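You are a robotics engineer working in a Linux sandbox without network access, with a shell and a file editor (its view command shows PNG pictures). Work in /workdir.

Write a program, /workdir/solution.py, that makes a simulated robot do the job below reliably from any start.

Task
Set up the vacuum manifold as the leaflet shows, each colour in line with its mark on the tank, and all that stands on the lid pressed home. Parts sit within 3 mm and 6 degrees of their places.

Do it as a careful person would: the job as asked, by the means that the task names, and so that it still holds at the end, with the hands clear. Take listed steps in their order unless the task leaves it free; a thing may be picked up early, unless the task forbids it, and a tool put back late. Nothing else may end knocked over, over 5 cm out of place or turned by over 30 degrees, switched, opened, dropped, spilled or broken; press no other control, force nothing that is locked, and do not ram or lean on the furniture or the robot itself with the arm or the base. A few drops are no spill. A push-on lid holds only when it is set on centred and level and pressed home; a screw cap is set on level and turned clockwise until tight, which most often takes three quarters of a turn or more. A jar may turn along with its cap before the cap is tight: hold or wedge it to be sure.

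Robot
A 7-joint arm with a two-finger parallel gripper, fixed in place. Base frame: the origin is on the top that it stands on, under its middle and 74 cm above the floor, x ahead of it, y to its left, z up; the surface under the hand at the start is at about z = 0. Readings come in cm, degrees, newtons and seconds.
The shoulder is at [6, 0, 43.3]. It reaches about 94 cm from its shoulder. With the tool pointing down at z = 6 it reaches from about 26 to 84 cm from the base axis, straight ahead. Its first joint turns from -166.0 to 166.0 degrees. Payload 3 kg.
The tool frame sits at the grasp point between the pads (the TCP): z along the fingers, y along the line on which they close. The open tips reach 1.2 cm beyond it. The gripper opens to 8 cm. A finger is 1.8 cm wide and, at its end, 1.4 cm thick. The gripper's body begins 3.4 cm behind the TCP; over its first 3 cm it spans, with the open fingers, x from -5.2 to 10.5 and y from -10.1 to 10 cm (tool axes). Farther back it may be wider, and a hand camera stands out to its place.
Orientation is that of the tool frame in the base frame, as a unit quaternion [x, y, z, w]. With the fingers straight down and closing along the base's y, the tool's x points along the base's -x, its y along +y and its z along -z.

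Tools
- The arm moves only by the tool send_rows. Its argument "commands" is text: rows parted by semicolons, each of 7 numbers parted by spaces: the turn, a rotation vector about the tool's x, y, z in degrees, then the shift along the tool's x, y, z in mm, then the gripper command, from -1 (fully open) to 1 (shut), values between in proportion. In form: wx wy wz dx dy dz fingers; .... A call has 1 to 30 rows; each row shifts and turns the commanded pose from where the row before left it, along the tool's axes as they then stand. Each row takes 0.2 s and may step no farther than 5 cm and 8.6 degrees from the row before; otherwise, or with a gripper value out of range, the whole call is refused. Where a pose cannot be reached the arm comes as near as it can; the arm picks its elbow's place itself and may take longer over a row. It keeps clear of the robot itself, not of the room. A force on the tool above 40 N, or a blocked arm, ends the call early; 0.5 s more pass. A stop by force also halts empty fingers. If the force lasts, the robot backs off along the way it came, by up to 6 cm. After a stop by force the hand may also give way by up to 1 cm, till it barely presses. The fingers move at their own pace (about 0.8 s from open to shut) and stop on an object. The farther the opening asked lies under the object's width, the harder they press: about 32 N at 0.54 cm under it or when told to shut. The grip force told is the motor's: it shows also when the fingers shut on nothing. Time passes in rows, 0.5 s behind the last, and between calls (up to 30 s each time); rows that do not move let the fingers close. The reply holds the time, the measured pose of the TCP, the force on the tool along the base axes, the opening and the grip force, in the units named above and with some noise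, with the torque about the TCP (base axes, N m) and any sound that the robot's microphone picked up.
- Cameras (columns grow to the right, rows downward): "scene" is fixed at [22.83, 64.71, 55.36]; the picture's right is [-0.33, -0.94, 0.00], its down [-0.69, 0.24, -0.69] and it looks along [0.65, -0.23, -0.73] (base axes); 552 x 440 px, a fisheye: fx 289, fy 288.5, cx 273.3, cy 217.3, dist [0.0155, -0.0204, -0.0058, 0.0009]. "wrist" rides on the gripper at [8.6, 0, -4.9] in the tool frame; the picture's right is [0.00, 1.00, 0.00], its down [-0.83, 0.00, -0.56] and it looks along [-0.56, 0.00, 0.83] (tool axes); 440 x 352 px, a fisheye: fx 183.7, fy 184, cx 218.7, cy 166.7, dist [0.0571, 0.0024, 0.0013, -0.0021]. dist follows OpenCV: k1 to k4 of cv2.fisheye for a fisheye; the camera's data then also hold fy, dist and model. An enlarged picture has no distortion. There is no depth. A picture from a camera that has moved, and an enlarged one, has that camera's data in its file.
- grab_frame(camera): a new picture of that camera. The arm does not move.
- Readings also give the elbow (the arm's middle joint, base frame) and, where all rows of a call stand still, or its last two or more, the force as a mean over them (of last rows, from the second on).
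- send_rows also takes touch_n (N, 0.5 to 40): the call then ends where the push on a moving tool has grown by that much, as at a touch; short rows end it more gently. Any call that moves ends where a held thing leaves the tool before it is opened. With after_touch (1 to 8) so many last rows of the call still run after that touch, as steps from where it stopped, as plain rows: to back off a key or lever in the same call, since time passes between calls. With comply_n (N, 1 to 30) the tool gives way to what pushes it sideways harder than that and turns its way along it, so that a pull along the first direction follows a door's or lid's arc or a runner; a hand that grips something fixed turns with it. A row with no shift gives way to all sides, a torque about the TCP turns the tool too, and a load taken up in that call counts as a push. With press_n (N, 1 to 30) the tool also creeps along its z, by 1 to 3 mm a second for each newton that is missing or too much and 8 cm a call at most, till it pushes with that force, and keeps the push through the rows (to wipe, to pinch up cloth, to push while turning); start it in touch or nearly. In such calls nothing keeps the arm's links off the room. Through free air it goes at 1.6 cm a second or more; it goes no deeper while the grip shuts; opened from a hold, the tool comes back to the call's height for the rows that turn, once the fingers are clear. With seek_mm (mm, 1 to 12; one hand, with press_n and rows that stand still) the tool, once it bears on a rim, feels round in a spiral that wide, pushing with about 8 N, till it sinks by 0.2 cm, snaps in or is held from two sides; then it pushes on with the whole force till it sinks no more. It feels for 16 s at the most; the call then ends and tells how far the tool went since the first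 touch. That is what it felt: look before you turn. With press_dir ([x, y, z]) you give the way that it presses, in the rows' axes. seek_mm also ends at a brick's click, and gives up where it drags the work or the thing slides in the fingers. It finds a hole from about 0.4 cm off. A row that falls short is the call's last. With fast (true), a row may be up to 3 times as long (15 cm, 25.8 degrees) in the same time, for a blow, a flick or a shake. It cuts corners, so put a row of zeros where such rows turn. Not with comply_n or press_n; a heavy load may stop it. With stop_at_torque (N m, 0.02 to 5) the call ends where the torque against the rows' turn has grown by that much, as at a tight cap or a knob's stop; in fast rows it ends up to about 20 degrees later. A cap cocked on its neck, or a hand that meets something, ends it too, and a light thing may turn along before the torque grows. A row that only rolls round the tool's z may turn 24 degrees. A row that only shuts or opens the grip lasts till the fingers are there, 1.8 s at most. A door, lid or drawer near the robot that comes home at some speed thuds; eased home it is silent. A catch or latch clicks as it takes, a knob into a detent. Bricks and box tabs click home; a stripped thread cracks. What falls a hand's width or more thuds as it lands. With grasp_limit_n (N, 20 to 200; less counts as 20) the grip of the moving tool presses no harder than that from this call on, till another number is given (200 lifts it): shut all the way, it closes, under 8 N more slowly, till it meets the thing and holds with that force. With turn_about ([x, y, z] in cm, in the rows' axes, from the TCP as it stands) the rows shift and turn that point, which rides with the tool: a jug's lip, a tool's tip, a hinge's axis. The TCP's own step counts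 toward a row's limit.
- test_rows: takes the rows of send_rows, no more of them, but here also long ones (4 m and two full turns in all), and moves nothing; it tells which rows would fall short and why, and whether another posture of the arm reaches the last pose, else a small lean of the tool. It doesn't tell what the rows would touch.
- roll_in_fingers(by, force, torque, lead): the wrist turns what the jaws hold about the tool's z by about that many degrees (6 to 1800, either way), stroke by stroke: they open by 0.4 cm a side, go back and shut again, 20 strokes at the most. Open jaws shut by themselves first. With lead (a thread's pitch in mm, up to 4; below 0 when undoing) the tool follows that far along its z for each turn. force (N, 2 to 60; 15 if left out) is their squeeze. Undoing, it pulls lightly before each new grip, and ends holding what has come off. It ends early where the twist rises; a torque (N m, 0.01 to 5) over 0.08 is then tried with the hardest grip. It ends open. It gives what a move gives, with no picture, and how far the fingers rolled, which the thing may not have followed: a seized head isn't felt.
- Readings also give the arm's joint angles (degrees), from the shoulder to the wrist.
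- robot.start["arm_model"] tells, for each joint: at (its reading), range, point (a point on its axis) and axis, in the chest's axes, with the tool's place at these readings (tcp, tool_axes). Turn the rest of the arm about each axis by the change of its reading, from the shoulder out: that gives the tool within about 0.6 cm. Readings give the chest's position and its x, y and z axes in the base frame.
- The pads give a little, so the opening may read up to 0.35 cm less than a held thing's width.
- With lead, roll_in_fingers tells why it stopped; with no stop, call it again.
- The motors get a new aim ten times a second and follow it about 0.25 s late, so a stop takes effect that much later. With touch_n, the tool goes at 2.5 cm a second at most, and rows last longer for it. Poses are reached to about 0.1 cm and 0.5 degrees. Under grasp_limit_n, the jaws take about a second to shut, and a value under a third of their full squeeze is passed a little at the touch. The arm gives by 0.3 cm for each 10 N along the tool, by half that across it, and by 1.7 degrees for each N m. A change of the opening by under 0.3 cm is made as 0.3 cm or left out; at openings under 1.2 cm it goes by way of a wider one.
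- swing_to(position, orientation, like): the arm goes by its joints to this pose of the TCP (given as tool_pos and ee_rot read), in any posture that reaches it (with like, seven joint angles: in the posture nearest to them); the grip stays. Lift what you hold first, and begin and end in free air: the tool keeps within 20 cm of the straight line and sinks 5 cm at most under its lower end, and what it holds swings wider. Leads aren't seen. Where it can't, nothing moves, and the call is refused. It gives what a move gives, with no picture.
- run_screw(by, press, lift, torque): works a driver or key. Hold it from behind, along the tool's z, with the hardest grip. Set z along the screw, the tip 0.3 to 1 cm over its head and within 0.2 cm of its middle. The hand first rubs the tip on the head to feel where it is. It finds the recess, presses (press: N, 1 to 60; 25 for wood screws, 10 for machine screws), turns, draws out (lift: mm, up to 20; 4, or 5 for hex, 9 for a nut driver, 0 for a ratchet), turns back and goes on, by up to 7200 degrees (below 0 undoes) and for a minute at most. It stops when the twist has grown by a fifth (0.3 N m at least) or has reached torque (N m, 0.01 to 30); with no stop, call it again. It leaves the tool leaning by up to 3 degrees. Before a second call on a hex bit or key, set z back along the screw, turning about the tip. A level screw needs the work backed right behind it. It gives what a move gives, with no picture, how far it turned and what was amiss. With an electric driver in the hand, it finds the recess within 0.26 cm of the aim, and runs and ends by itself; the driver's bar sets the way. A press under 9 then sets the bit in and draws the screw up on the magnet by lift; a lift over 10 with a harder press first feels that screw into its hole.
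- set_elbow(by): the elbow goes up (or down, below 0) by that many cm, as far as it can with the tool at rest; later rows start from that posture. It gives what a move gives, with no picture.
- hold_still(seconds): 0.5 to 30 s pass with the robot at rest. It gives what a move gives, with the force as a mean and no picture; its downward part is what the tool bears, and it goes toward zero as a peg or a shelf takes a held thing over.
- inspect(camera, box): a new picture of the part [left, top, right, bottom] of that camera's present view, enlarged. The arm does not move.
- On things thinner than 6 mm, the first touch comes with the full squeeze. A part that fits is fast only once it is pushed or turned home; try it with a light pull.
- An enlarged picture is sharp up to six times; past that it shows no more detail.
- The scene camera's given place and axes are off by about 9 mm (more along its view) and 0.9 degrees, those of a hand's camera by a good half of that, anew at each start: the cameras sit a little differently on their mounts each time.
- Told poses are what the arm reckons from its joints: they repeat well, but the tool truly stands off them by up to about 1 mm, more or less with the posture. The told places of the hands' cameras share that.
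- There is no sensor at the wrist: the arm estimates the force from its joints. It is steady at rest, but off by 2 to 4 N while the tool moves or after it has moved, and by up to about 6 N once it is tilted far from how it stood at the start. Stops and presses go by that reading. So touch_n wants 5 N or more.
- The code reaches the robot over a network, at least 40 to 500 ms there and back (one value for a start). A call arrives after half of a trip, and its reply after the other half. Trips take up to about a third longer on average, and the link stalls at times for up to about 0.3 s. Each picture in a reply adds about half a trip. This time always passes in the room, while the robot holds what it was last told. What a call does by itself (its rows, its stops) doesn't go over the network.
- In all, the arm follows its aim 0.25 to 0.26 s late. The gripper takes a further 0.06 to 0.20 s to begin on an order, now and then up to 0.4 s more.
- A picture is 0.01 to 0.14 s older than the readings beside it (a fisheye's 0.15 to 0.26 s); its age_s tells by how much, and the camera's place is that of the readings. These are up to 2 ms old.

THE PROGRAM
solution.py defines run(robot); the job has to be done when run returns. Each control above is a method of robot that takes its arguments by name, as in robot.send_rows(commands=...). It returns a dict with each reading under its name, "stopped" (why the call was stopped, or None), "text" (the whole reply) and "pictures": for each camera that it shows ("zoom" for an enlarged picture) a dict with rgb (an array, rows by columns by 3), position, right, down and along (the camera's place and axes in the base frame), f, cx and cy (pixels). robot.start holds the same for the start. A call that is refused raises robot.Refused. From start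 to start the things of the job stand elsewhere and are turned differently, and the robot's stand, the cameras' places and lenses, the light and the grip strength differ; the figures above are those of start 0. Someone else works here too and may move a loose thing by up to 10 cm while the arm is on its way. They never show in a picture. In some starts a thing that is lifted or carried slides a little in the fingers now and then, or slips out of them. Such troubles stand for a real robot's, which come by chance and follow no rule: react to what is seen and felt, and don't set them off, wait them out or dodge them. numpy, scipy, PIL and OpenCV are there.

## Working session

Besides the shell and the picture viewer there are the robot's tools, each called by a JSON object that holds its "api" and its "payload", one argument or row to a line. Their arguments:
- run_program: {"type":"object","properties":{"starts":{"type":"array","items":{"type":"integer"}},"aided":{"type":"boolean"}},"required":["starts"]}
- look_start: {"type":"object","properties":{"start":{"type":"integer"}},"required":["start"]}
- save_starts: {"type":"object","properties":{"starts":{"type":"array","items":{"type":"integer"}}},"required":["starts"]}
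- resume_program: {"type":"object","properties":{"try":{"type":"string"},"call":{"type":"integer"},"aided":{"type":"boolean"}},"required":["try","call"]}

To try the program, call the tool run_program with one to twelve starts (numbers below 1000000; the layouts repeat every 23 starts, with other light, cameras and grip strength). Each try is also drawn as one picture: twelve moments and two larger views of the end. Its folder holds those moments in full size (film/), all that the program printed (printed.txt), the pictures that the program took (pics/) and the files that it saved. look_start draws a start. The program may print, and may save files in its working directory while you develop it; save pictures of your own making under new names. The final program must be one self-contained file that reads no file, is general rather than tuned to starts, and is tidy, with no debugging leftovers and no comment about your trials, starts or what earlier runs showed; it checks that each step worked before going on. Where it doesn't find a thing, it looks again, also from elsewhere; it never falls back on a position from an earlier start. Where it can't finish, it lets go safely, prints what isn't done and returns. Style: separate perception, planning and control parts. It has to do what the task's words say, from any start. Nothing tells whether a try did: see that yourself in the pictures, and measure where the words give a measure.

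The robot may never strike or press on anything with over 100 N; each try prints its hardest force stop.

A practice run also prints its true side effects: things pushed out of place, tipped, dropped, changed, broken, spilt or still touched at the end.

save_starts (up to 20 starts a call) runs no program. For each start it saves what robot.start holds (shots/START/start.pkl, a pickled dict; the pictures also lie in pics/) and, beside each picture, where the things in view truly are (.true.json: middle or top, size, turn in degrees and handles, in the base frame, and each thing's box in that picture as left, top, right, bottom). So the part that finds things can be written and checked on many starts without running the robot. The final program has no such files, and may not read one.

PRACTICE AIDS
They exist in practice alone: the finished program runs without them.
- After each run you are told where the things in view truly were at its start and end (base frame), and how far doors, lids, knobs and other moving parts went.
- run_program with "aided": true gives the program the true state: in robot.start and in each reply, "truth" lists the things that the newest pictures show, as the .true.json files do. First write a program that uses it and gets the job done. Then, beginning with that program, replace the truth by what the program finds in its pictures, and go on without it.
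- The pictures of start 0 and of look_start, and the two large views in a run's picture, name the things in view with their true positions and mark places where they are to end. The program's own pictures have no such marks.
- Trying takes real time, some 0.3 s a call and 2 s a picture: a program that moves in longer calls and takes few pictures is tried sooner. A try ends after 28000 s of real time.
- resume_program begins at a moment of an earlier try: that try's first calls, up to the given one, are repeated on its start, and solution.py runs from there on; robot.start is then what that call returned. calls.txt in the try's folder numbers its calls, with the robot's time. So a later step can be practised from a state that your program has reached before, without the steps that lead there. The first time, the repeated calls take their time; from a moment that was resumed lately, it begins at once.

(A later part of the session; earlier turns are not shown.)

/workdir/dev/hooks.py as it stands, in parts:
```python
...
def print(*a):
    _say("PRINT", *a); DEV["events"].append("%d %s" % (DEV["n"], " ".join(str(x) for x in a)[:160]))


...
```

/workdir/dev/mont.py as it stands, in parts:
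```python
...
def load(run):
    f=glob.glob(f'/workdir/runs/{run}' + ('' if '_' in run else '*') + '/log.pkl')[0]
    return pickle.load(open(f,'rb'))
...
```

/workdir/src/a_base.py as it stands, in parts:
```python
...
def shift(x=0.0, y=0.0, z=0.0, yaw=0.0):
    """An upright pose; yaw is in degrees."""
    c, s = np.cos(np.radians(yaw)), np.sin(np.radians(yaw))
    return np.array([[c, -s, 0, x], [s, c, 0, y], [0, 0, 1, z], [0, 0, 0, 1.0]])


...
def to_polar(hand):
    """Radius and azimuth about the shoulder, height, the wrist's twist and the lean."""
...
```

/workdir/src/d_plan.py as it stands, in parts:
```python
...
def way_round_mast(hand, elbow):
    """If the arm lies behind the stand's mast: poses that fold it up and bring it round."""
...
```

{"api": "run_program", "payload": {
  "starts": [336,337,338,339,340,341,342,343,344,345,346,347]
}}

```text
start 336: the program ran to its end; ended at 723 s after 419 calls; force stops 0; side effects: none; picture: runs/053_start336/film.png
truly, at the start (base frame, cm): manifold tank middle [33.1, -41.6, 4.3], turned 129.0 degrees; vial carrier middle [50.9, -62.5, 3.2], turned 132.0 degrees; manifold lid middle [6.2, -25.6, 1.9], turned 149.0 degrees; red vial middle [60.3, -50.6, 3.3], turned 151.0 degrees; yellow vial middle [69.0, -55.4, 3.3], turned 151.0 degrees; green vial middle [55.9, -48.2, 3.3], turned 151.0 degrees; blue vial middle [64.7, -53.0, 3.3], turned 151.0 degrees; red tap middle [67.5, -48.0, 2.9], turned 151.0 degrees; red cartridge middle [24.4, -13.1, 4.3], turned 129.0 degrees; yellow tap middle [58.7, -43.1, 2.9], turned 151.0 degrees; yellow cartridge middle [30.6, -20.9, 4.3], turned 129.0 degrees; green tap middle [71.8, -50.4, 2.9], turned 151.0 degrees; green cartridge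 middle [27.5, -17.0, 4.3], turned 129.0 degrees; blue tap middle [63.1, -45.5, 2.9], turned 151.0 degrees; blue cartridge middle [33.8, -24.8, 4.3], turned 129.0 degrees; black stopper middle [38.0, -21.4, 2.3], turned 129.0 degrees
truly, at the end (base frame, cm): manifold tank middle [33.1, -41.6, 4.3], turned 129.0 degrees; manifold lid middle [33.6, -42.4, 9.9], turned 129.0 degrees; red tap middle [38.1, -47.5, 11.7], turned 129.0 degrees; red cartridge middle [37.9, -47.7, 16.1], turned -97.0 degrees; yellow tap middle [36.1, -45.0, 11.7], turned 132.0 degrees; yellow cartridge middle [35.9, -45.2, 16.1], turned 132.0 degrees; green tap middle [31.5, -39.4, 11.7], turned 129.0 degrees; green cartridge middle [31.3, -39.6, 16.1], turned 130.0 degrees; blue tap middle [29.5, -37.0, 11.7], turned 130.0 degrees; blue cartridge middle [29.3, -37.2, 16.1], turned 148.0 degrees; black stopper middle [39.9, -50.2, 11.1], turned 84.0 degrees; black stopper middle [27.3, -34.7, 11.1], turned 54.0 degrees; vacuum gauge middle [33.6, -42.4, 12.6], turned 128.0 degrees; leaflet middle [24.2, -66.0, 13.3], turned 150.0 degrees; cartridge holder middle [31.2, -17.2, 0.9], turned 129.0 degrees
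The manifold is set up.

start 337: the program ran to its end; ended at 18 s after 12 calls; force stops 0; side effects: none; picture: runs/053_start337/film.png
truly, at the start (base frame, cm): manifold tank middle [19.0, 52.5, 4.3], turned -96.0 degrees; vial carrier middle [18.4, 81.1, 3.2], turned -65.0 degrees; manifold lid middle [20.3, 21.3, 1.9], turned -68.0 degrees; red vial middle [3.5, 64.0, 3.3], turned -63.0 degrees; yellow vial middle [-1.1, 72.9, 3.3], turned -63.0 degrees; green vial middle [5.8, 59.6, 3.3], turned -63.0 degrees; blue vial middle [1.2, 68.5, 3.3], turned -63.0 degrees; red tap middle [-3.9, 65.8, 2.9], turned -63.0 degrees; red cartridge middle [7.0, 32.1, 4.3], turned -74.0 degrees; yellow tap middle [0.6, 56.9, 2.9], turned -63.0 degrees; yellow cartridge middle [4.3, 41.7, 4.3], turned -74.0 degrees; green tap middle [-6.2, 70.3, 2.9], turned -63.0 degrees; green cartridge middle [5.6, 36.9, 4.3], turned -74.0 degrees; blue tap middle [-1.7, 61.4, 2.9], turned -63.0 degrees; blue cartridge middle [2.9, 46.6, 4.3], turned -74.0 degrees; black stopper middle [-2.4, 45.1, 2.3], turned -74.0 degrees
truly, at the end (base frame, cm): manifold tank middle [19.0, 52.5, 4.3], turned -96.0 degrees; vial carrier middle [18.4, 81.1, 3.2], turned -65.0 degrees; manifold lid middle [20.3, 21.3, 1.9], turned -68.0 degrees; red vial middle [3.5, 64.0, 3.3], turned -63.0 degrees; yellow vial middle [-1.1, 72.9, 3.3], turned -63.0 degrees; green vial middle [5.8, 59.6, 3.3], turned -63.0 degrees; blue vial middle [1.2, 68.5, 3.3], turned -63.0 degrees; red tap middle [-3.9, 65.8, 2.9], turned -63.0 degrees; red cartridge middle [7.0, 32.1, 4.3], turned -74.0 degrees; yellow tap middle [0.6, 56.9, 2.9], turned -63.0 degrees; yellow cartridge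 middle [4.3, 41.7, 4.3], turned -74.0 degrees; green tap middle [-6.2, 70.3, 2.9], turned -63.0 degrees; green cartridge middle [5.6, 36.9, 4.3], turned -74.0 degrees; blue tap middle [-1.7, 61.4, 2.9], turned -63.0 degrees; blue cartridge middle [2.9, 46.6, 4.3], turned -74.0 degrees; vacuum gauge middle [1.3, 32.1, 2.6], turned -74.0 degrees
Looking again, because the arm fell short of its aim.
Looking again, because the arm fell short of its aim.
Looking again, because the arm fell short of its aim.
Stopped, because the bench could not be surveyed. Not in place: all parts.

start 338: the program ran to its end; ended at 729 s after 421 calls; force stops 0; side effects: none; picture: runs/053_start338/film.png
truly, at the start (base frame, cm): manifold tank middle [41.3, -36.3, 4.3], turned 136.0 degrees; vial carrier middle [59.4, -59.7, 3.2], turned 137.0 degrees; manifold lid middle [23.7, -14.8, 1.9], turned 133.0 degrees; red vial middle [64.8, -41.9, 3.3], turned 121.0 degrees; yellow vial middle [69.9, -50.5, 3.3], turned 121.0 degrees; green vial middle [62.2, -37.6, 3.3], turned 121.0 degrees; blue vial middle [67.3, -46.2, 3.3], turned 121.0 degrees; red tap middle [72.3, -43.2, 2.9], turned 121.0 degrees; red cartridge middle [33.0, -5.4, 4.3], turned 123.0 degrees; yellow tap middle [67.2, -34.6, 2.9], turned 121.0 degrees; yellow cartridge middle [38.3, -13.8, 4.3], turned 123.0 degrees; green tap middle [74.8, -47.5, 2.9], turned 121.0 degrees; green cartridge middle [35.6, -9.6, 4.3], turned 123.0 degrees; blue tap middle [69.7, -38.9, 2.9], turned 121.0 degrees; blue cartridge middle [41.0, -18.1, 4.3], turned 123.0 degrees; black stopper middle [45.7, -15.1, 2.3], turned 123.0 degrees
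truly, at the end (base frame, cm): manifold tank middle [41.3, -36.3, 4.3], turned 136.0 degrees; vial carrier middle [42.2, -37.0, 4.4], turned 136.0 degrees; manifold lid middle [41.9, -37.0, 9.9], turned 137.0 degrees; red tap middle [47.1, -41.5, 11.7], turned 134.0 degrees; red cartridge middle [46.9, -41.7, 16.1], turned 136.0 degrees; yellow cartridge middle [44.5, -39.5, 16.1], turned 137.0 degrees; green tap middle [39.5, -34.3, 11.7], turned 136.0 degrees; green cartridge middle [39.3, -34.5, 16.1], turned 135.0 degrees; blue tap middle [37.2, -32.1, 11.7], turned 137.0 degrees; blue cartridge middle [37.0, -32.3, 16.1], turned 137.0 degrees; black stopper middle [49.2, -43.9, 11.1], turned 91.0 degrees; black stopper middle [34.7, -30.1, 11.1], turned 61.0 degrees; vacuum gauge middle [41.9, -37.0, 12.6], turned 136.0 degrees; leaflet middle [21.9, -50.9, 13.3], turned 128.0 degrees; cartridge holder middle [39.3, -10.3, 0.9], turned 123.0 degrees
The manifold is set up.

start 339: the program ran to its end; ended at 647 s after 402 calls; force stops 0; side effects: none; picture: runs/053_start339/film.png
truly, at the start (base frame, cm): manifold tank middle [52.2, -16.2, 4.3], turned -177.0 degrees; vial carrier middle [80.6, -18.3, 3.2], turned 159.0 degrees; manifold lid middle [23.4, -17.9, 1.9], turned -170.0 degrees; red vial middle [75.4, -3.1, 3.3], turned -157.0 degrees; yellow vial middle [84.6, 0.8, 3.3], turned -157.0 degrees; green vial middle [70.8, -5.0, 3.3], turned -157.0 degrees; blue vial middle [80.0, -1.2, 3.3], turned -157.0 degrees; red tap middle [77.8, 4.2, 2.9], turned -157.0 degrees; red cartridge middle [35.3, -4.7, 4.3], turned -160.0 degrees; yellow tap middle [68.6, 0.3, 2.9], turned -157.0 degrees; yellow cartridge middle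 [44.7, -1.2, 4.3], turned -160.0 degrees; green tap middle [82.4, 6.1, 2.9], turned -157.0 degrees; green cartridge middle [40.0, -3.0, 4.3], turned -160.0 degrees; blue tap middle [73.2, 2.2, 2.9], turned -157.0 degrees; blue cartridge middle [49.4, 0.5, 4.3], turned -160.0 degrees; black stopper middle [47.5, 5.7, 2.3], turned -160.0 degrees
truly, at the end (base frame, cm): manifold tank middle [52.2, -16.3, 4.3], turned -177.0 degrees; vial carrier middle [53.3, -16.0, 4.4], turned -177.0 degrees; manifold lid middle [53.1, -16.3, 9.9], turned -177.0 degrees; red tap middle [59.9, -15.6, 11.7], turned -178.0 degrees; red cartridge middle [59.9, -15.9, 16.1], turned -157.0 degrees; yellow tap middle [56.7, -15.8, 11.7], turned -177.0 degrees; yellow cartridge middle [56.7, -16.1, 16.1], turned -177.0 degrees; green tap middle [49.5, -16.2, 11.7], turned -177.0 degrees; green cartridge middle [49.5, -16.5, 16.1], turned -150.0 degrees; blue tap middle [46.3, -16.4, 11.7], turned -177.0 degrees; blue cartridge middle [46.3, -16.7, 16.1], turned -177.0 degrees; black stopper middle [43.1, -16.8, 11.1], turned 107.0 degrees; vacuum gauge middle [53.1, -16.3, 12.6], turned -177.0 degrees; leaflet middle [59.3, -39.8, 13.3], turned -172.0 degrees; cartridge holder middle [41.4, 0.5, 0.9], turned -160.0 degrees
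The manifold is set up.

start 340: the program ran to its end; ended at 692 s after 400 calls; force stops 0; side effects: none; picture: runs/053_start340/film.png
truly, at the start (base frame, cm): manifold tank middle [39.9, -37.3, 4.3], turned 130.0 degrees; vial carrier middle [63.2, -58.0, 3.2], turned 133.0 degrees; manifold lid middle [17.0, -21.2, 1.9], turned 133.0 degrees; red vial middle [58.6, -33.7, 3.3], turned 143.0 degrees; yellow vial middle [66.5, -39.7, 3.3], turned 143.0 degrees; green vial middle [54.6, -30.7, 3.3], turned 143.0 degrees; blue vial middle [62.5, -36.7, 3.3], turned 143.0 degrees; red tap middle [66.0, -32.1, 2.9], turned 143.0 degrees; red cartridge middle [38.8, -8.5, 4.3], turned 104.0 degrees; yellow tap middle [58.0, -26.1, 2.9], turned 143.0 degrees; yellow cartridge middle [41.2, -18.2, 4.3], turned 104.0 degrees; green tap middle [70.0, -35.1, 2.9], turned 143.0 degrees; green cartridge middle [40.0, -13.3, 4.3], turned 104.0 degrees; blue tap middle [62.0, -29.1, 2.9], turned 143.0 degrees; blue cartridge middle [42.3, -23.0, 4.3], turned 104.0 degrees; black stopper middle [47.7, -21.7, 2.3], turned 104.0 degrees
truly, at the end (base frame, cm): manifold tank middle [39.9, -37.3, 4.3], turned 130.0 degrees; vial carrier middle [40.7, -38.0, 4.4], turned 129.0 degrees; manifold lid middle [40.6, -38.0, 9.9], turned 130.0 degrees; red tap middle [45.1, -43.0, 11.7], turned 130.0 degrees; red cartridge middle [44.9, -43.2, 16.1], turned 129.0 degrees; yellow tap middle [43.1, -40.5, 11.7], turned 131.0 degrees; yellow cartridge middle [42.9, -40.7, 16.1], turned 131.0 degrees; green tap middle [38.5, -35.0, 11.7], turned 130.0 degrees; green cartridge middle [38.3, -35.2, 16.1], turned 129.0 degrees; blue tap middle [36.4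, -32.5, 11.7], turned 129.0 degrees; blue cartridge middle [36.2, -32.7, 16.1], turned 149.0 degrees; black stopper middle [47.0, -45.6, 11.1], turned 85.0 degrees; black stopper middle [34.2, -30.3, 11.1], turned 54.0 degrees; vacuum gauge middle [40.6, -38.0, 12.6], turned 130.0 degrees; leaflet middle [21.7, -55.1, 13.3], turned 142.0 degrees; cartridge holder middle [43.2, -15.1, 0.9], turned 104.0 degrees
The manifold is set up.

start 341: the program ran to its end; ended at 705 s after 442 calls; force stops 0; side effects: none; picture: runs/053_start341/film.png
truly, at the start (base frame, cm): manifold tank middle [41.2, -32.3, 4.3], turned 134.0 degrees; vial carrier middle [66.4, -50.7, 3.2], turned 132.0 degrees; manifold lid middle [22.3, -9.7, 1.9], turned 135.0 degrees; red vial middle [67.7, -36.5, 3.3], turned 154.0 degrees; yellow vial middle [76.7, -40.9, 3.3], turned 154.0 degrees; green vial middle [63.2, -34.3, 3.3], turned 154.0 degrees; blue vial middle [72.2, -38.7, 3.3], turned 154.0 degrees; red tap middle [74.7, -33.5, 2.9], turned 154.0 degrees; red cartridge middle [31.4, -4.6, 4.3], turned 133.0 degrees; yellow tap middle [65.8, -29.1, 2.9], turned 154.0 degrees; yellow cartridge middle [38.2, -11.8, 4.3], turned 133.0 degrees; green tap middle [79.2, -35.7, 2.9], turned 154.0 degrees; green cartridge middle [34.8, -8.2, 4.3], turned 133.0 degrees; blue tap middle [70.3, -31.3, 2.9], turned 154.0 degrees; blue cartridge middle [41.7, -15.5, 4.3], turned 133.0 degrees; black stopper middle [45.7, -11.7, 2.3], turned 133.0 degrees
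truly, at the end (base frame, cm): manifold tank middle [41.2, -32.3, 4.3], turned 134.0 degrees; manifold lid middle [41.7, -33.1, 9.9], turned 134.0 degrees; red tap middle [46.7, -37.8, 11.7], turned 133.0 degrees; red cartridge middle [46.5, -38.0, 16.1], turned 132.0 degrees; yellow tap middle [44.4, -35.5, 11.7], turned 135.0 degrees; yellow cartridge middle [44.2, -35.7, 16.1], turned 135.0 degrees; green tap middle [39.5, -30.3, 11.7], turned 133.0 degrees; green cartridge middle [39.3, -30.5, 16.1], turned 134.0 degrees; blue tap middle [37.2, -28.0, 11.7], turned 134.0 degrees; blue cartridge middle [37.0, -28.2, 16.1], turned 152.0 degrees; black stopper middle [48.7, -40.3, 11.1], turned 63.0 degrees; black stopper middle [34.8, -25.8, 11.1], turned 56.0 degrees; vacuum gauge middle [41.7, -33.1, 12.6], turned 131.0 degrees; leaflet middle [27.6, -54.9, 13.3], turned 130.0 degrees; cartridge holder middle [38.5, -8.1, 0.9], turned 133.0 degrees
Trying again, because the carrier is not where it was.
The manifold is set up.

start 342: the program ran to its end; ended at 870 s after 449 calls; force stops 0; side effects: none; picture: runs/053_start342/film.png
truly, at the start (base frame, cm): manifold tank middle [40.5, -35.5, 4.3], turned 135.0 degrees; vial carrier middle [60.6, -59.2, 3.2], turned 156.0 degrees; manifold lid middle [17.3, -17.4, 1.9], turned 146.0 degrees; red vial middle [62.0, -42.1, 3.3], turned 137.0 degrees; yellow vial middle [69.2, -49.0, 3.3], turned 137.0 degrees; green vial middle [58.3, -38.7, 3.3], turned 137.0 degrees; blue vial middle [65.6, -45.5, 3.3], turned 137.0 degrees; red tap middle [69.6, -41.3, 2.9], turned 137.0 degrees; red cartridge middle [29.4, -9.3, 4.3], turned 138.0 degrees; yellow tap middle [62.3,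 -34.5, 2.9], turned 137.0 degrees; yellow cartridge middle [36.9, -15.9, 4.3], turned 138.0 degrees; green tap middle [73.2, -44.8, 2.9], turned 137.0 degrees; green cartridge middle [33.1, -12.6, 4.3], turned 138.0 degrees; blue tap middle [65.9, -37.9, 2.9], turned 137.0 degrees; blue cartridge middle [40.6, -19.3, 4.3], turned 138.0 degrees; black stopper middle [44.3, -15.2, 2.3], turned 138.0 degrees
truly, at the end (base frame, cm): manifold tank middle [40.5, -35.5, 4.3], turned 135.0 degrees; vial carrier middle [41.1, -36.2, 4.4], turned 135.0 degrees; manifold lid middle [41.0, -36.3, 9.9], turned 135.0 degrees; red cartridge middle [45.8, -41.1, 16.1], turned 135.0 degrees; yellow tap middle [43.7, -38.6, 11.7], turned 134.0 degrees; yellow cartridge middle [43.5, -38.8, 16.1], turned 134.0 degrees; green tap middle [38.7, -33.5, 11.7], turned 135.0 degrees; green cartridge middle [38.5, -33.7, 16.1], turned 135.0 degrees; blue tap middle [36.4, -31.2, 11.7], turned 135.0 degrees; blue cartridge middle [36.2, -31.4, 16.1], turned 160.0 degrees; black stopper middle [48.0, -43.4, 11.1], turned 89.0 degrees; black stopper middle [34.0, -29.1, 11.1], turned 59.0 degrees; vacuum gauge middle [41.0, -36.3, 12.6], turned 134.0 degrees; leaflet middle [25.7, -56.1, 13.3], turned 131.0 degrees; cartridge holder middle [36.8, -12.2, 0.9], turned 138.0 degrees
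Trying again, because it slipped out of the fingers.
The manifold is set up.

start 343: the program ran to its end; ended at 646 s after 420 calls; force stops 0; side effects: none; picture: runs/053_start343/film.png
truly, at the start (base frame, cm): manifold tank middle [43.8, 32.4, 4.3], turned -143.0 degrees; vial carrier middle [63.4, 51.5, 3.2], turned -142.0 degrees; manifold lid middle [26.5, 7.5, 1.9], turned -115.0 degrees; red vial middle [44.9, 56.3, 3.3], turned -161.0 degrees; yellow vial middle [54.4, 59.5, 3.3], turned -161.0 degrees; green vial middle [40.2, 54.6, 3.3], turned -161.0 degrees; blue vial middle [49.7, 57.9, 3.3], turned -161.0 degrees; red tap middle [47.8, 63.4, 2.9], turned -161.0 degrees; red cartridge middle [13.3, 28.8, 4.3], turned -157.0 degrees; yellow tap middle [38.3, 60.1, 2.9], turned -161.0 degrees; yellow cartridge middle [22.5, 32.7, 4.3], turned -157.0 degrees; green tap middle [52.5, 65.0, 2.9], turned -161.0 degrees; green cartridge middle [17.9, 30.8, 4.3], turned -157.0 degrees; blue tap middle [43.1, 61.7, 2.9], turned -161.0 degrees; blue cartridge middle [27.1, 34.7, 4.3], turned -157.0 degrees; black stopper middle [25.0, 39.7, 2.3], turned -157.0 degrees
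truly, at the end (base frame, cm): manifold tank middle [43.8, 32.4, 4.3], turned -143.0 degrees; vial carrier middle [44.7, 33.0, 4.4], turned -143.0 degrees; manifold lid middle [44.6, 33.1, 9.9], turned -144.0 degrees; red tap middle [49.9, 37.3, 11.7], turned -143.0 degrees; red cartridge middle [50.1, 37.1, 16.1], turned -163.0 degrees; yellow tap middle [47.3, 35.4, 11.7], turned -144.0 degrees; yellow cartridge middle [47.5, 35.2, 16.1], turned -144.0 degrees; green tap middle [41.5, 31.1, 11.7], turned -144.0 degrees; green cartridge middle [41.7, 30.9, 16.1], turned -144.0 degrees; blue tap middle [38.9, 29.3, 11.7], turned -143.0 degrees; blue cartridge middle [39.1, 29.0, 16.1], turned -143.0 degrees; black stopper middle [36.5, 27.1, 11.1], turned 140.0 degrees; vacuum gauge middle [44.6, 33.1, 12.6], turned -144.0 degrees; leaflet middle [55.8, 6.9, 13.3], turned -137.0 degrees; cartridge holder middle [19.2, 34.3, 0.9], turned -157.0 degrees
Trying again, because the lid is not where it was.
The manifold is set up.

start 344: the program ran to its end; ended at 744 s after 425 calls; force stops 0; side effects: none; picture: runs/053_start344/film.png
truly, at the start (base frame, cm): manifold tank middle [39.7, -34.9, 4.3], turned 147.0 degrees; vial carrier middle [57.2, -57.6, 3.2], turned 127.0 degrees; manifold lid middle [14.8, -20.4, 1.9], turned 138.0 degrees; red vial middle [66.3, -45.5, 3.3], turned 165.0 degrees; yellow vial middle [75.9, -48.2, 3.3], turned 165.0 degrees; green vial middle [61.4, -44.2, 3.3], turned 165.0 degrees; blue vial middle [71.1, -46.9, 3.3], turned 165.0 degrees; red tap middle [72.6, -41.3, 2.9], turned 165.0 degrees; red cartridge middle [30.3, -3.3, 4.3], turned 138.0 degrees; yellow tap middle [62.9, -38.7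, 2.9], turned 165.0 degrees; yellow cartridge middle [37.8, -10.0, 4.3], turned 138.0 degrees; green tap middle [77.4, -42.6, 2.9], turned 165.0 degrees; green cartridge middle [34.0, -6.7, 4.3], turned 138.0 degrees; blue tap middle [67.8, -40.0, 2.9], turned 165.0 degrees; blue cartridge middle [41.5, -13.4, 4.3], turned 138.0 degrees; black stopper middle [45.1, -9.3, 2.3], turned 138.0 degrees
truly, at the end (base frame, cm): manifold tank middle [39.7, -34.9, 4.3], turned 147.0 degrees; vial carrier middle [40.7, -35.6, 4.4], turned 147.0 degrees; manifold lid middle [40.6, -35.7, 9.9], turned 147.0 degrees; red tap middle [46.5, -39.1, 11.7], turned 146.0 degrees; red cartridge middle [46.3, -39.3, 16.1], turned 146.0 degrees; yellow tap middle [43.8, -37.4, 11.7], turned 144.0 degrees; yellow cartridge middle [43.6, -37.6, 16.1], turned 145.0 degrees; green tap middle [37.7, -33.5, 11.7], turned 147.0 degrees; green cartridge middle [37.5, -33.7, 16.1], turned 147.0 degrees; blue tap middle [35.0, -31.8, 11.7], turned 147.0 degrees; blue cartridge middle [34.8, -32.0, 16.1], turned 147.0 degrees; black stopper middle [49.0, -41.1, 11.1], turned 102.0 degrees; black stopper middle [32.2, -30.3, 11.1], turned 71.0 degrees; vacuum gauge middle [40.6, -35.7, 12.6], turned 147.0 degrees; leaflet middle [29.6, -58.2, 13.3], turned 143.0 degrees; cartridge holder middle [37.7, -6.3, 0.9], turned 138.0 degrees
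The manifold is set up.

start 345: the program ran to its end; ended at 470 s after 293 calls; force stops 0; side effects: none; picture: runs/053_start345/film.png
truly, at the start (base frame, cm): manifold tank middle [52.8, -19.4, 4.3], turned -165.0 degrees; vial carrier middle [82.7, -25.5, 3.2], turned -178.0 degrees; manifold lid middle [21.1, -21.6, 1.9], turned 151.0 degrees; red vial middle [67.2, -1.8, 3.3], turned 159.0 degrees; yellow vial middle [76.5, -5.4, 3.3], turned 159.0 degrees; green vial middle [62.5, -0.1, 3.3], turned 159.0 degrees; blue vial middle [71.8, -3.6, 3.3], turned 159.0 degrees; red tap middle [73.9, 1.8, 2.9], turned 159.0 degrees; red cartridge middle [28.3, -5.2, 4.3], turned -165.0 degrees; yellow tap middle [64.6, 5.3, 2.9], turned 159.0 degrees; yellow cartridge middle [37.9, -2.6, 4.3], turned -165.0 degrees; green tap middle [78.6, 0.0, 2.9], turned 159.0 degrees; green cartridge middle [33.1, -3.9, 4.3], turned -165.0 degrees; blue tap middle [69.2, 3.6, 2.9], turned 159.0 degrees; blue cartridge middle [42.7, -1.4, 4.3], turned -165.0 degrees; black stopper middle [41.3, 4.0, 2.3], turned -165.0 degrees
truly, at the end (base frame, cm): manifold tank middle [52.8, -19.4, 4.3], turned -165.0 degrees; vial carrier middle [53.9, -19.0, 4.4], turned -165.0 degrees; manifold lid middle [53.9, -19.2, 9.9], turned -165.0 degrees; red vial middle [60.5, -17.3, 4.5], turned 135.0 degrees; yellow vial middle [57.3, -18.0, 4.5], turned 150.0 degrees; green vial middle [50.4, -19.9, 4.5], turned 150.0 degrees; blue vial middle [47.3, -20.7, 4.5], turned -120.0 degrees; red tap middle [73.9, 1.8, 2.9], turned 159.0 degrees; red cartridge middle [28.3, -5.2, 4.3], turned -165.0 degrees; yellow tap middle [64.6, 5.4, 2.9], turned 159.0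 degrees; yellow cartridge middle [37.9, -2.6, 4.3], turned -165.0 degrees; green tap middle [78.6, 0.0, 2.9], turned 159.0 degrees; green cartridge middle [33.1, -3.9, 4.3], turned -165.0 degrees; blue tap middle [69.2, 3.6, 2.9], turned 159.0 degrees; blue cartridge middle [42.7, -1.4, 4.3], turned -165.0 degrees; black stopper middle [41.3, 4.0, 2.3], turned -165.0 degrees
Trying again, because it slipped out of the fingers.
Trying again, because the camera cannot be brought over the place.
Trying again, because the camera cannot be brought over the place.
Trying again, because the camera cannot be brought over the place.
Trying again, because the camera cannot be brought over the place.
Trying again, because the camera cannot be brought over the place.
Trying again, because the camera cannot be brought over the place.
Trying again, because the camera cannot be brought over the place.
Stopped, because the gauge could not be put in its place. Not in place: gauge, stopper, stopper, red tap, yellow tap, green tap, blue tap, red cartridge, yellow cartridge, green cartridge, blue cartridge.

start 346: the program ran to its end; ended at 821 s after 416 calls; force stops 0; side effects: none; picture: runs/053_start346/film.png
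truly, at the start (base frame, cm): manifold tank middle [35.3, -40.5, 4.3], turned 132.0 degrees; vial carrier middle [57.8, -62.8, 3.2], turned 132.0 degrees; manifold lid middle [8.7, -24.1, 1.9], turned 139.0 degrees; red vial middle [54.3, -40.8, 3.3], turned 120.0 degrees; yellow vial middle [59.2, -49.5, 3.3], turned 120.0 degrees; green vial middle [51.8, -36.5, 3.3], turned 120.0 degrees; blue vial middle [56.8, -45.2, 3.3], turned 120.0 degrees; red tap middle [61.8, -42.3, 2.9], turned 120.0 degrees; red cartridge middle [32.7, -17.5, 4.3], turned 124.0 degrees; yellow tap middle [56.9, -33.6, 2.9], turned 120.0 degrees; yellow cartridge middle [38.3, -25.8, 4.3], turned 124.0 degrees; green tap middle [64.3, -46.7, 2.9], turned 120.0 degrees; green cartridge middle [35.5, -21.6, 4.3], turned 124.0 degrees; blue tap middle [59.3, -38.0, 2.9], turned 120.0 degrees; blue cartridge middle [41.1, -29.9, 4.3], turned 124.0 degrees; black stopper middle [45.7, -26.8, 2.3], turned 124.0 degrees
truly, at the end (base frame, cm): manifold tank middle [35.3, -40.6, 4.3], turned 132.0 degrees; vial carrier middle [36.0, -41.2, 4.4], turned 132.0 degrees; manifold lid middle [36.1, -41.2, 9.9], turned 132.0 degrees; red tap middle [40.9, -46.1, 11.7], turned 134.0 degrees; red cartridge middle [40.7, -46.3, 16.1], turned 131.0 degrees; yellow tap middle [38.7, -43.7, 11.7], turned 132.0 degrees; yellow cartridge middle [38.5, -43.9, 16.1], turned 158.0 degrees; green tap middle [33.9, -38.4, 11.7], turned 133.0 degrees; green cartridge middle [33.6, -38.6, 16.1], turned 133.0 degrees; blue tap middle [31.7, -36.0, 11.7], turned 133.0 degrees; blue cartridge middle [31.5, -36.2, 16.1], turned -163.0 degrees; black stopper middle [42.8, -48.6, 11.1], turned 87.0 degrees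; black stopper middle [29.3, -33.9, 11.1], turned 57.0 degrees; vacuum gauge middle [36.1, -41.2, 12.6], turned 132.0 degrees; leaflet middle [19.5, -59.7, 13.3], turned 135.0 degrees; cartridge holder middle [39.2, -22.1, 0.9], turned 124.0 degrees
The manifold is set up.

start 347: the program ran to its end; ended at 695 s after 402 calls; force stops 0; side effects: none; picture: runs/053_start347/film.png
truly, at the start (base frame, cm): manifold tank middle [51.0, -13.7, 4.3], turned 180.0 degrees; vial carrier middle [78.5, -14.5, 3.2], turned 154.0 degrees; manifold lid middle [19.6, -18.5, 1.9], turned 175.0 degrees; red vial middle [68.2, -1.6, 3.3], turned -171.0 degrees; yellow vial middle [78.1, 0.0, 3.3], turned -171.0 degrees; green vial middle [63.3, -2.4, 3.3], turned -171.0 degrees; blue vial middle [73.2, -0.8, 3.3], turned -171.0 degrees; red tap middle [72.2, 4.9, 2.9], turned -171.0 degrees; red cartridge middle [26.4, 1.1, 4.3], turned 163.0 degrees; yellow tap middle [62.4, 3.3, 2.9], turned -171.0 degrees; yellow cartridge middle [36.0, -1.8, 4.3], turned 163.0 degrees; green tap middle [77.2, 5.7, 2.9], turned -171.0 degrees; green cartridge middle [31.2, -0.4, 4.3], turned 163.0 degrees; blue tap middle [67.3, 4.1, 2.9], turned -171.0 degrees; blue cartridge middle [40.8, -3.2, 4.3], turned 163.0 degrees; black stopper middle [42.4, 2.1, 2.3], turned 163.0 degrees
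truly, at the end (base frame, cm): manifold tank middle [51.0, -13.7, 4.3], turned 180.0 degrees; vial carrier middle [52.2, -13.7, 4.4], turned 180.0 degrees; manifold lid middle [51.9, -13.5, 9.9], turned 180.0 degrees; red vial middle [58.9, -13.7, 4.5], turned 120.0 degrees; yellow vial middle [55.7, -13.7, 4.5], turned 135.0 degrees; green vial middle [48.6, -13.7, 4.5], turned 135.0 degrees; blue vial middle [45.4, -13.7, 4.5], turned -135.0 degrees; red tap middle [58.7, -13.3, 11.7], turned -178.0 degrees; red cartridge middle [58.7, -13.5, 16.1], turned -157.0 degrees; yellow tap middle [55.5, -13.3, 11.7], turned 179.0 degrees; yellow cartridge middle [55.5, -13.5, 16.1], turned 178.0 degrees; green tap middle [48.3, -13.2, 11.7], turned -180.0 degrees; green cartridge middle [48.3, -13.5, 16.1], turned -178.0 degrees; blue tap middle [45.1, -13.2, 11.7], turned 179.0 degrees; blue cartridge middle [45.1, -13.5, 16.1], turned -160.0 degrees; black stopper middle [61.9, -13.6, 11.1], turned 135.0 degrees
The manifold is set up.
```

```bash
cd /workdir; cat runs/053_start337/calls.txt; sed -n 150,185p runs/053_start345/calls.txt | tr '\n' ';'; echo; tail -30 runs/053_start345/calls.txt | tr '\n' ';'; ls runs/053_start345/pics/*.png | wc -l; ls runs/053_start345/film
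```

```text
1 0.9 s send_rows
2 4.6 s send_rows
3 5.6 s send_rows
4 8.0 s send_rows
5 9.3 s send_rows
6 10.2 s send_rows
7 11.5 s send_rows
8 13.0 s send_rows
9 14.1 s send_rows
10 15.1 s send_rows
11 18.1 s send_rows
150 272.2 s inspect;151 272.7 s inspect;152 273.2 s inspect;153 273.7 s inspect;154 274.2 s inspect;155 276.4 s send_rows;156 276.6 s inspect;157 277.1 s inspect;158 277.5 s inspect;159 278.0 s inspect;160 278.5 s inspect;161 282.9 s send_rows;162 283.0 s inspect;163 283.5 s inspect;164 283.9 s inspect;165 284.5 s inspect;166 285.0 s inspect;167 287.0 s swing_to;168 289.9 s send_rows;169 290.0 s inspect;170 290.5 s inspect;171 290.9 s inspect;172 291.4 s inspect;173 291.8 s inspect;174 297.2 s send_rows;175 297.4 s inspect;176 298.6 s send_rows;177 305.1 s send_rows;178 305.3 s inspect;179 306.8 s send_rows;180 308.5 s swing_to;181 312.1 s send_rows;182 312.3 s inspect;183 312.8 s inspect;184 313.3 s inspect;185 313.7 s inspect;
264 428.8 s inspect;265 429.4 s inspect;266 429.9 s inspect;267 434.4 s send_rows;268 434.6 s inspect;269 435.0 s inspect;270 435.6 s inspect;271 436.1 s inspect;272 436.6 s inspect;273 438.6 s swing_to;274 441.5 s send_rows;275 441.7 s inspect;276 442.2 s inspect;277 442.7 s inspect;278 443.2 s inspect;279 443.7 s inspect;280 449.1 s send_rows;281 449.3 s inspect;282 450.6 s send_rows;283 457.3 s send_rows;284 457.5 s inspect;285 459.1 s send_rows;286 460.8 s swing_to;287 464.5 s send_rows;288 464.6 s inspect;289 465.2 s inspect;290 466.0 s inspect;291 466.6 s inspect;292 467.1 s inspect;293 469.5 s send_rows;150
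00_0s.png
01_25s.png
02_47s.png
03_73s.png
04_99s.png
05_125s.png
06_149s.png
07_187s.png
08_241s.png
09_305s.png
10_384s.png
11_470s.png
```

View /workdir/runs/053_start337/film.png

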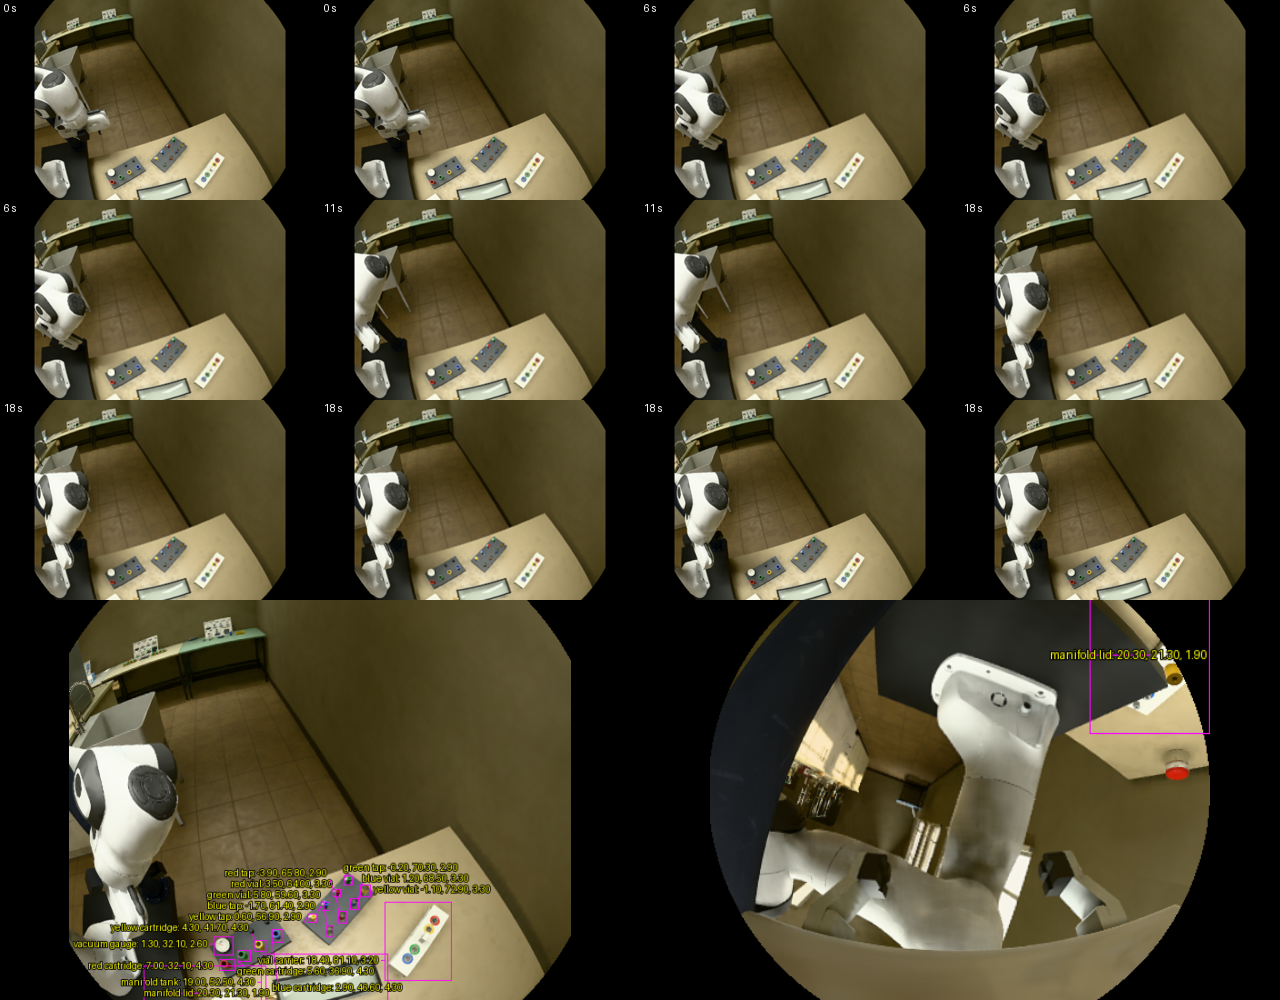

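View /workdir/runs/053_start345/film.png

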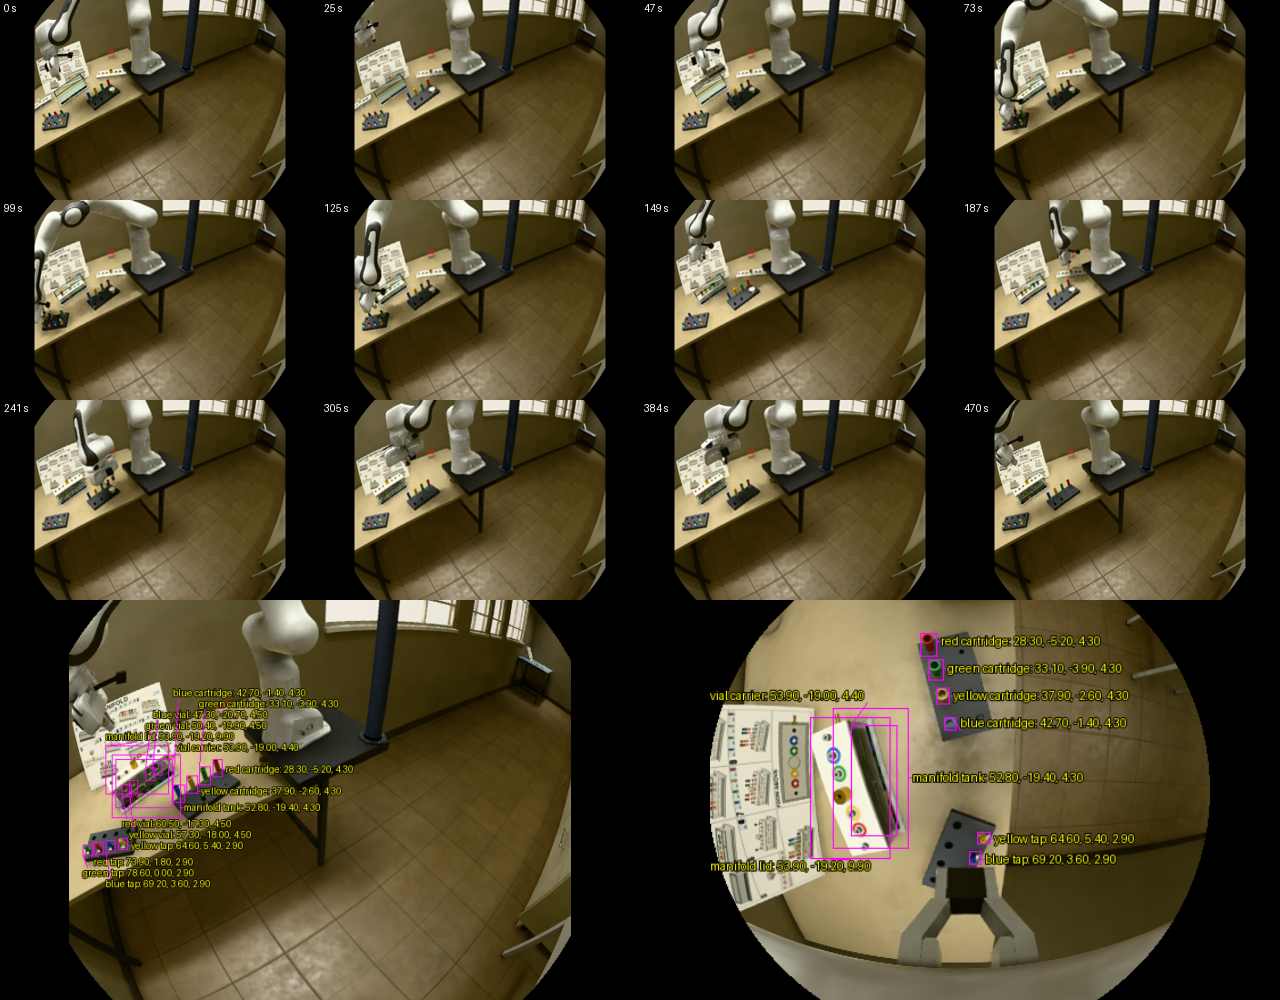

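{"api": "save_starts", "payload": {
  "starts": [337,360,383,406,429,452,475,498,521,544]
}}

```text
shots/337: start.pkl, pics/000_scene.true.json, pics/000_wrist.true.json
shots/360: start.pkl, pics/000_scene.true.json, pics/000_wrist.true.json
shots/383: start.pkl, pics/000_scene.true.json, pics/000_wrist.true.json
shots/406: start.pkl, pics/000_scene.true.json, pics/000_wrist.true.json
shots/429: start.pkl, pics/000_scene.true.json, pics/000_wrist.true.json
shots/452: start.pkl, pics/000_scene.true.json, pics/000_wrist.true.json
shots/475: start.pkl, pics/000_scene.true.json, pics/000_wrist.true.json
shots/498: start.pkl, pics/000_scene.true.json, pics/000_wrist.true.json
shots/521: start.pkl, pics/000_scene.true.json, pics/000_wrist.true.json
shots/544: start.pkl, pics/000_scene.true.json, pics/000_wrist.true.json
```

```bash
cd /workdir; export OMP_NUM_THREADS=1; cat > /tmp/t.py <<'E'
import sys,glob; sys.argv=sys.argv[:1]
exec(open('/workdir/dev/t_plan.py').read().split("if __name__")[0])
np.set_printoptions(precision=1,suppress=True,linewidth=200)
for n in sorted(int(p.split('/')[1]) for p in glob.glob('shots/*/start.pkl')):
    d=pickle.load(open(f'shots/{n}/start.pkl','rb')); p=shift(*d['tool_pos']); p[:3,:3]=Rotation.from_quat(d['ee_rot']).as_matrix()
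    if n%23==15 or abs(to_polar(p)[1])>80 or abs(d['joint angles'][2])>30: print(n,n%23,to_polar(p),d['tool_pos'],d['joint angles'],d['elbow'],len(way_round_mast(p,d['elbow'])))
E
python3 /tmp/t.py; ls -d runs/*start{15,38,61,84,107,222,314} 2>/dev/null; ls dev
```

```text
3 3 [ 43.  -24.4  35.4 -24.5   0. ] [45.14, -17.75, 35.4] [11.7, -17.3, -36.1, 146.3, -13.5, 48.6, -14.3] [3.99, -5.41, 75.51] 0
10 10 [53.3 85.2 36.7 85.3  0. ] [10.49, 53.08, 36.7] [84.9, 1.7, 0.2, 126.4, 0.0, 51.9, 85.2] [6.79, 9.2, 74.59] 0
12 12 [ 49.7 -85.6  29.  -85.7  -0. ] [9.81, -49.6, 28.97] [-84.9, 3.8, -0.7, 137.2, 0.1, 38.9, -85.8] [6.8, -10.31, 74.31] 0
15 15 [51.9 89.1 31.2 89.2 -0. ] [6.81, 51.92, 31.2] [89.4, 4.5, -0.3, 132.1, 0.1, 43.3, 89.1] [6.21, 10.71, 74.2] 0
18 18 [42.1 -8.9 28.5 -8.9  0. ] [47.58, -6.5, 28.53] [29.7, -9.2, -39.8, 151.4, -9.9, 36.1, -1.7] [9.69, -4.01, 75.5] 0
38 15 [ 59.1 123.8  26.7 123.6   0. ] [-26.85, 49.15, 26.72] [8.5, -51.9, 106.5, 113.9, 57.9, 62.9, 88.2] [-21.18, 3.9, 61.0] 60
61 15 [45.2 46.8 26.3 46.8 -0.1] [36.96, 32.95, 26.26] [46.2, 0.8, 0.6, 146.4, 0.1, 32.8, 46.7] [11.91, 6.29, 74.81] 0
84 15 [ 43.  100.7  36.8 100.6  -0. ] [-1.97, 42.23, 36.81] [52.9, -22.4, 47.1, 144.9, 20.6, 52.8, 84.8] [-2.99, -1.8, 74.7] 0
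107 15 [ 59.5 127.8  30.1 127.7  -0.1] [-30.44, 46.98, 30.08] [13.6, -49.5, 103.7, 112.6, 54.4, 65.5, 94.0] [-20.51, 1.81, 62.31] 60
201 17 [ 41.1 -25.2  33.2 -25.1   0. ] [43.16, -17.47, 33.21] [10.7, -18.5, -36.8, 151.0, -15.7, 45.1, -13.3] [3.2, -5.59, 75.4] 0
202 18 [ 42.2 -10.1  28.2 -10.   -0. ] [47.57, -7.4, 28.19] [28.4, -8.2, -39.7, 151.3, -8.9, 35.4, -3.6] [10.11, -3.8, 75.5] 0
203 19 [ 46.  -11.1  31.6 -11.2  -0. ] [51.17, -8.86, 31.62] [36.0, -7.2, -47.4, 143.1, -8.0, 42.1, -5.3] [10.89, -4.0, 75.4] 0
205 21 [55.  85.9 35.9 86.  -0.2] [9.96, 54.81, 35.88] [85.9, 5.0, 0.0, 123.6, 0.2, 51.3, 85.8] [6.82, 10.9, 74.1] 0
208 1 [ 42.6 -10.5  28.  -10.7   0. ] [47.89, -7.8, 27.96] [42.4, -9.3, -54.5, 150.6, -13.1, 35.6, -1.1] [10.3, -5.23, 75.3] 0
209 2 [ 42.7 -14.5  32.1 -14.5   0. ] [47.33, -10.7, 32.06] [15.9, -12.6, -31.1, 148.9, -9.6, 42.3, -7.4] [7.18, -4.08, 75.69] 0
210 3 [ 48.7 -21.4  26.8 -21.4   0. ] [51.31, -17.8, 26.83] [-68.1, 7.2, 46.0, 139.6, -8.8, 35.7, -15.1] [15.1, -6.71, 73.9] 0
218 11 [ 42.7 -15.4  32.8 -15.4   0. ] [47.17, -11.35, 32.81] [14.2, -13.5, -30.2, 148.5, -9.8, 43.6, -8.2] [6.59, -4.09, 75.69] 0
219 12 [  53.3 -105.8   32.  -105.8    0. ] [-8.48, -51.34, 31.96] [-105.2, 6.0, -0.6, 128.8, 0.1, 45.2, -105.8] [2.9, -11.08, 73.89] 0
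221 14 [42.7 -6.8 27.7 -6.8 -0.1] [48.39, -5.05, 27.72] [31.5, -6.4, -39.2, 150.6, -7.1, 34.7, -1.7] [11.11, -3.0, 75.38] 0
222 15 [ 59.3 126.   29.4 125.8   0. ] [-28.82, 48.0, 29.44] [11.9, -50.4, 103.8, 113.0, 55.5, 65.3, 91.6] [-20.7, 2.61, 61.91] 60
231 1 [ 52.9 -83.4  28.4 -83.6   0. ] [12.04, -52.59, 28.38] [-82.4, 9.1, -1.0, 130.9, 0.2, 40.0, -83.7] [7.6, -13.01, 73.2] 0
238 8 [ 44.2 -85.5  33.2 -85.5   0. ] [9.47, -44.04, 33.17] [-84.7, -9.7, -0.8, 145.8, -0.2, 43.9, -85.3] [6.08, -2.82, 75.78] 0
245 15 [51.5 55.6 31.7 55.6  0. ] [35.05, 42.48, 31.72] [55.1, 3.3, 0.6, 132.8, 0.0, 43.9, 55.7] [11.71, 8.29, 74.39] 0
246 16 [ 49.3 -17.2  26.2 -17.2   0.1] [53.1, -14.59, 26.22] [-54.6, 8.3, 36.7, 138.5, -8.6, 35.0, -11.1] [16.51, -6.2, 73.59] 0
251 21 [41.8 89.6 36.  89.7 -0.1] [6.29, 41.77, 36.0] [66.9, -18.3, 22.7, 148.2, 9.3, 49.0, 82.5] [2.01, -1.21, 75.7] 0
265 12 [ 43.4 -18.4  34.8 -18.4   0.1] [47.22, -13.7, 34.82] [19.2, -16.0, -37.8, 146.0, -13.2, 47.5, -8.4] [5.31, -5.6, 75.48] 0
268 15 [41.  73.8 31.3 73.8  0. ] [17.46, 39.37, 31.27] [71.7, -12.7, 2.1, 152.4, 0.7, 40.3, 73.2] [6.1, 1.1, 75.9] 0
272 19 [ 43.7 -38.1  35.8 -38.1   0. ] [40.36, -26.95, 35.84] [13.1, -20.9, -50.8, 144.5, -21.0, 50.9, -22.2] [1.2, -7.7, 74.71] 0
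277 1 [ 37.3 -84.9  34.6 -85.    0. ] [9.31, -37.18, 34.63] [-84.1, -23.7, -0.8, 156.8, -0.5, 46.8, -84.6] [5.41, 5.1, 75.6] 0
337 15 [ 35.7 114.9  28.2 114.8   0. ] [-9.05, 32.41, 28.19] [48.2, -49.0, 74.2, 158.1, 59.1, 57.7, 73.1] [-14.81, -11.39, 65.7] 60
360 15 [ 59.  122.3  29.9 122.2  -0.1] [-25.56, 49.86, 29.95] [8.9, -49.3, 103.3, 113.7, 54.5, 64.9, 88.3] [-20.1, 3.99, 62.51] 60
383 15 [51.7 95.1 26.9 95.1  0. ] [1.41, 51.51, 26.87] [122.7, 10.3, -27.3, 133.6, 7.8, 37.5, 89.5] [2.2, 12.91, 73.1] 0
406 15 [37.2 66.8 31.4 66.8  0. ] [20.69, 34.22, 31.35] [65.5, -19.5, 1.3, 158.9, 0.7, 40.6, 66.2] [4.7, -2.51, 75.82] 0
429 15 [ 39.5 110.4  32.5 110.3   0. ] [-7.79, 37.02, 32.46] [95.6, -17.5, 15.5, 154.4, 6.8, 42.7, 105.3] [4.0, -2.09, 75.79] 0
452 15 [48.5 78.3 34.  78.3  0.1] [15.8, 47.5, 33.95] [75.9, -3.4, 2.5, 137.3, 0.1, 46.2, 78.3] [7.2, 6.21, 75.28] 0
475 15 [42.5 51.  29.7 51.   0. ] [32.76, 33.03, 29.71] [48.4, -8.1, 2.6, 150.4, 0.6, 37.7, 50.5] [8.2, 2.98, 75.81] 0
498 15 [47.  90.5 33.6 90.5  0. ] [5.6, 47.02, 33.64] [66.1, -6.1, 24.4, 140.4, 3.6, 45.1, 87.9] [4.5, 5.11, 75.5] 0
521 15 [51.1 97.7 28.7 97.6  0. ] [-0.82, 50.66, 28.72] [114.3, 6.4, -16.6, 134.4, 2.9, 39.5, 95.5] [3.5, 11.29, 73.8] 0
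544 15 [ 45.4 110.6  31.8 110.6   0. ] [-9.95, 42.54, 31.76] [69.1, -8.0, 41.8, 144.2, 8.0, 42.1, 104.7] [1.5, 3.51, 75.49] 0
runs/015_start15
runs/016_start15
runs/018_start38
runs/024_start38
runs/025_start107
runs/025_start38
runs/026_start38
runs/027_start38
runs/028_start222
runs/028_start38
runs/029_start38
runs/036_start15
runs/037_start15
runs/043_start15
runs/044_start314
runs/046_start314
runs/047_start15
runs/048_start15
an1.py
an2.py
an3.py
an4.py
an4b.py
build.sh
conf.pkl
core0.py
e1.py
e10.py
e11.py
e12.py
e13.py
e2.py
e3.py
e4.py
e5.py
e6.py
e7.py
e8.py
e9.py
ed.py
explib.py
final_049.py
final_053.py
hooks.py
l_drop.py
l_lay.py
l_leaf.py
lay.py
meas.py
meas2.py
meas3.py
meas4.py
meas5.py
mont.py
ovl.py
probe.py
sheet.py
show.sh
t_332.py
t_332b.py
t_bias.py
t_cart.py
t_case.py
t_case2.py
t_col.py
t_conf.py
t_diff.py
t_esc.py
t_fall.py
t_fall2.py
t_fall3.py
t_fall4.py
t_fall5.py
t_fall6.py
t_geo.py
t_hand.py
t_hand2.py
t_held.py
t_ik.py
t_lid.py
t_lie.py
t_move.py
t_moved.py
t_plan.py
t_plan2.py
t_plan3.py
t_prof.py
t_prop.py
t_ptr.py
t_search.py
t_seat.py
t_seat2.py
t_see.py
t_side.py
t_sl.py
t_slide.py
t_tank.py
t_turn.py
v2.py
v3.py
v4.py
v5.py
v_drop.py
view.py
x_drop.py
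x_esc.py
x_haul.py
x_lie.py
x_peek.py
x_short.py
x_slip.py
x_stats.py
x_sw.py
x_turn.py
```

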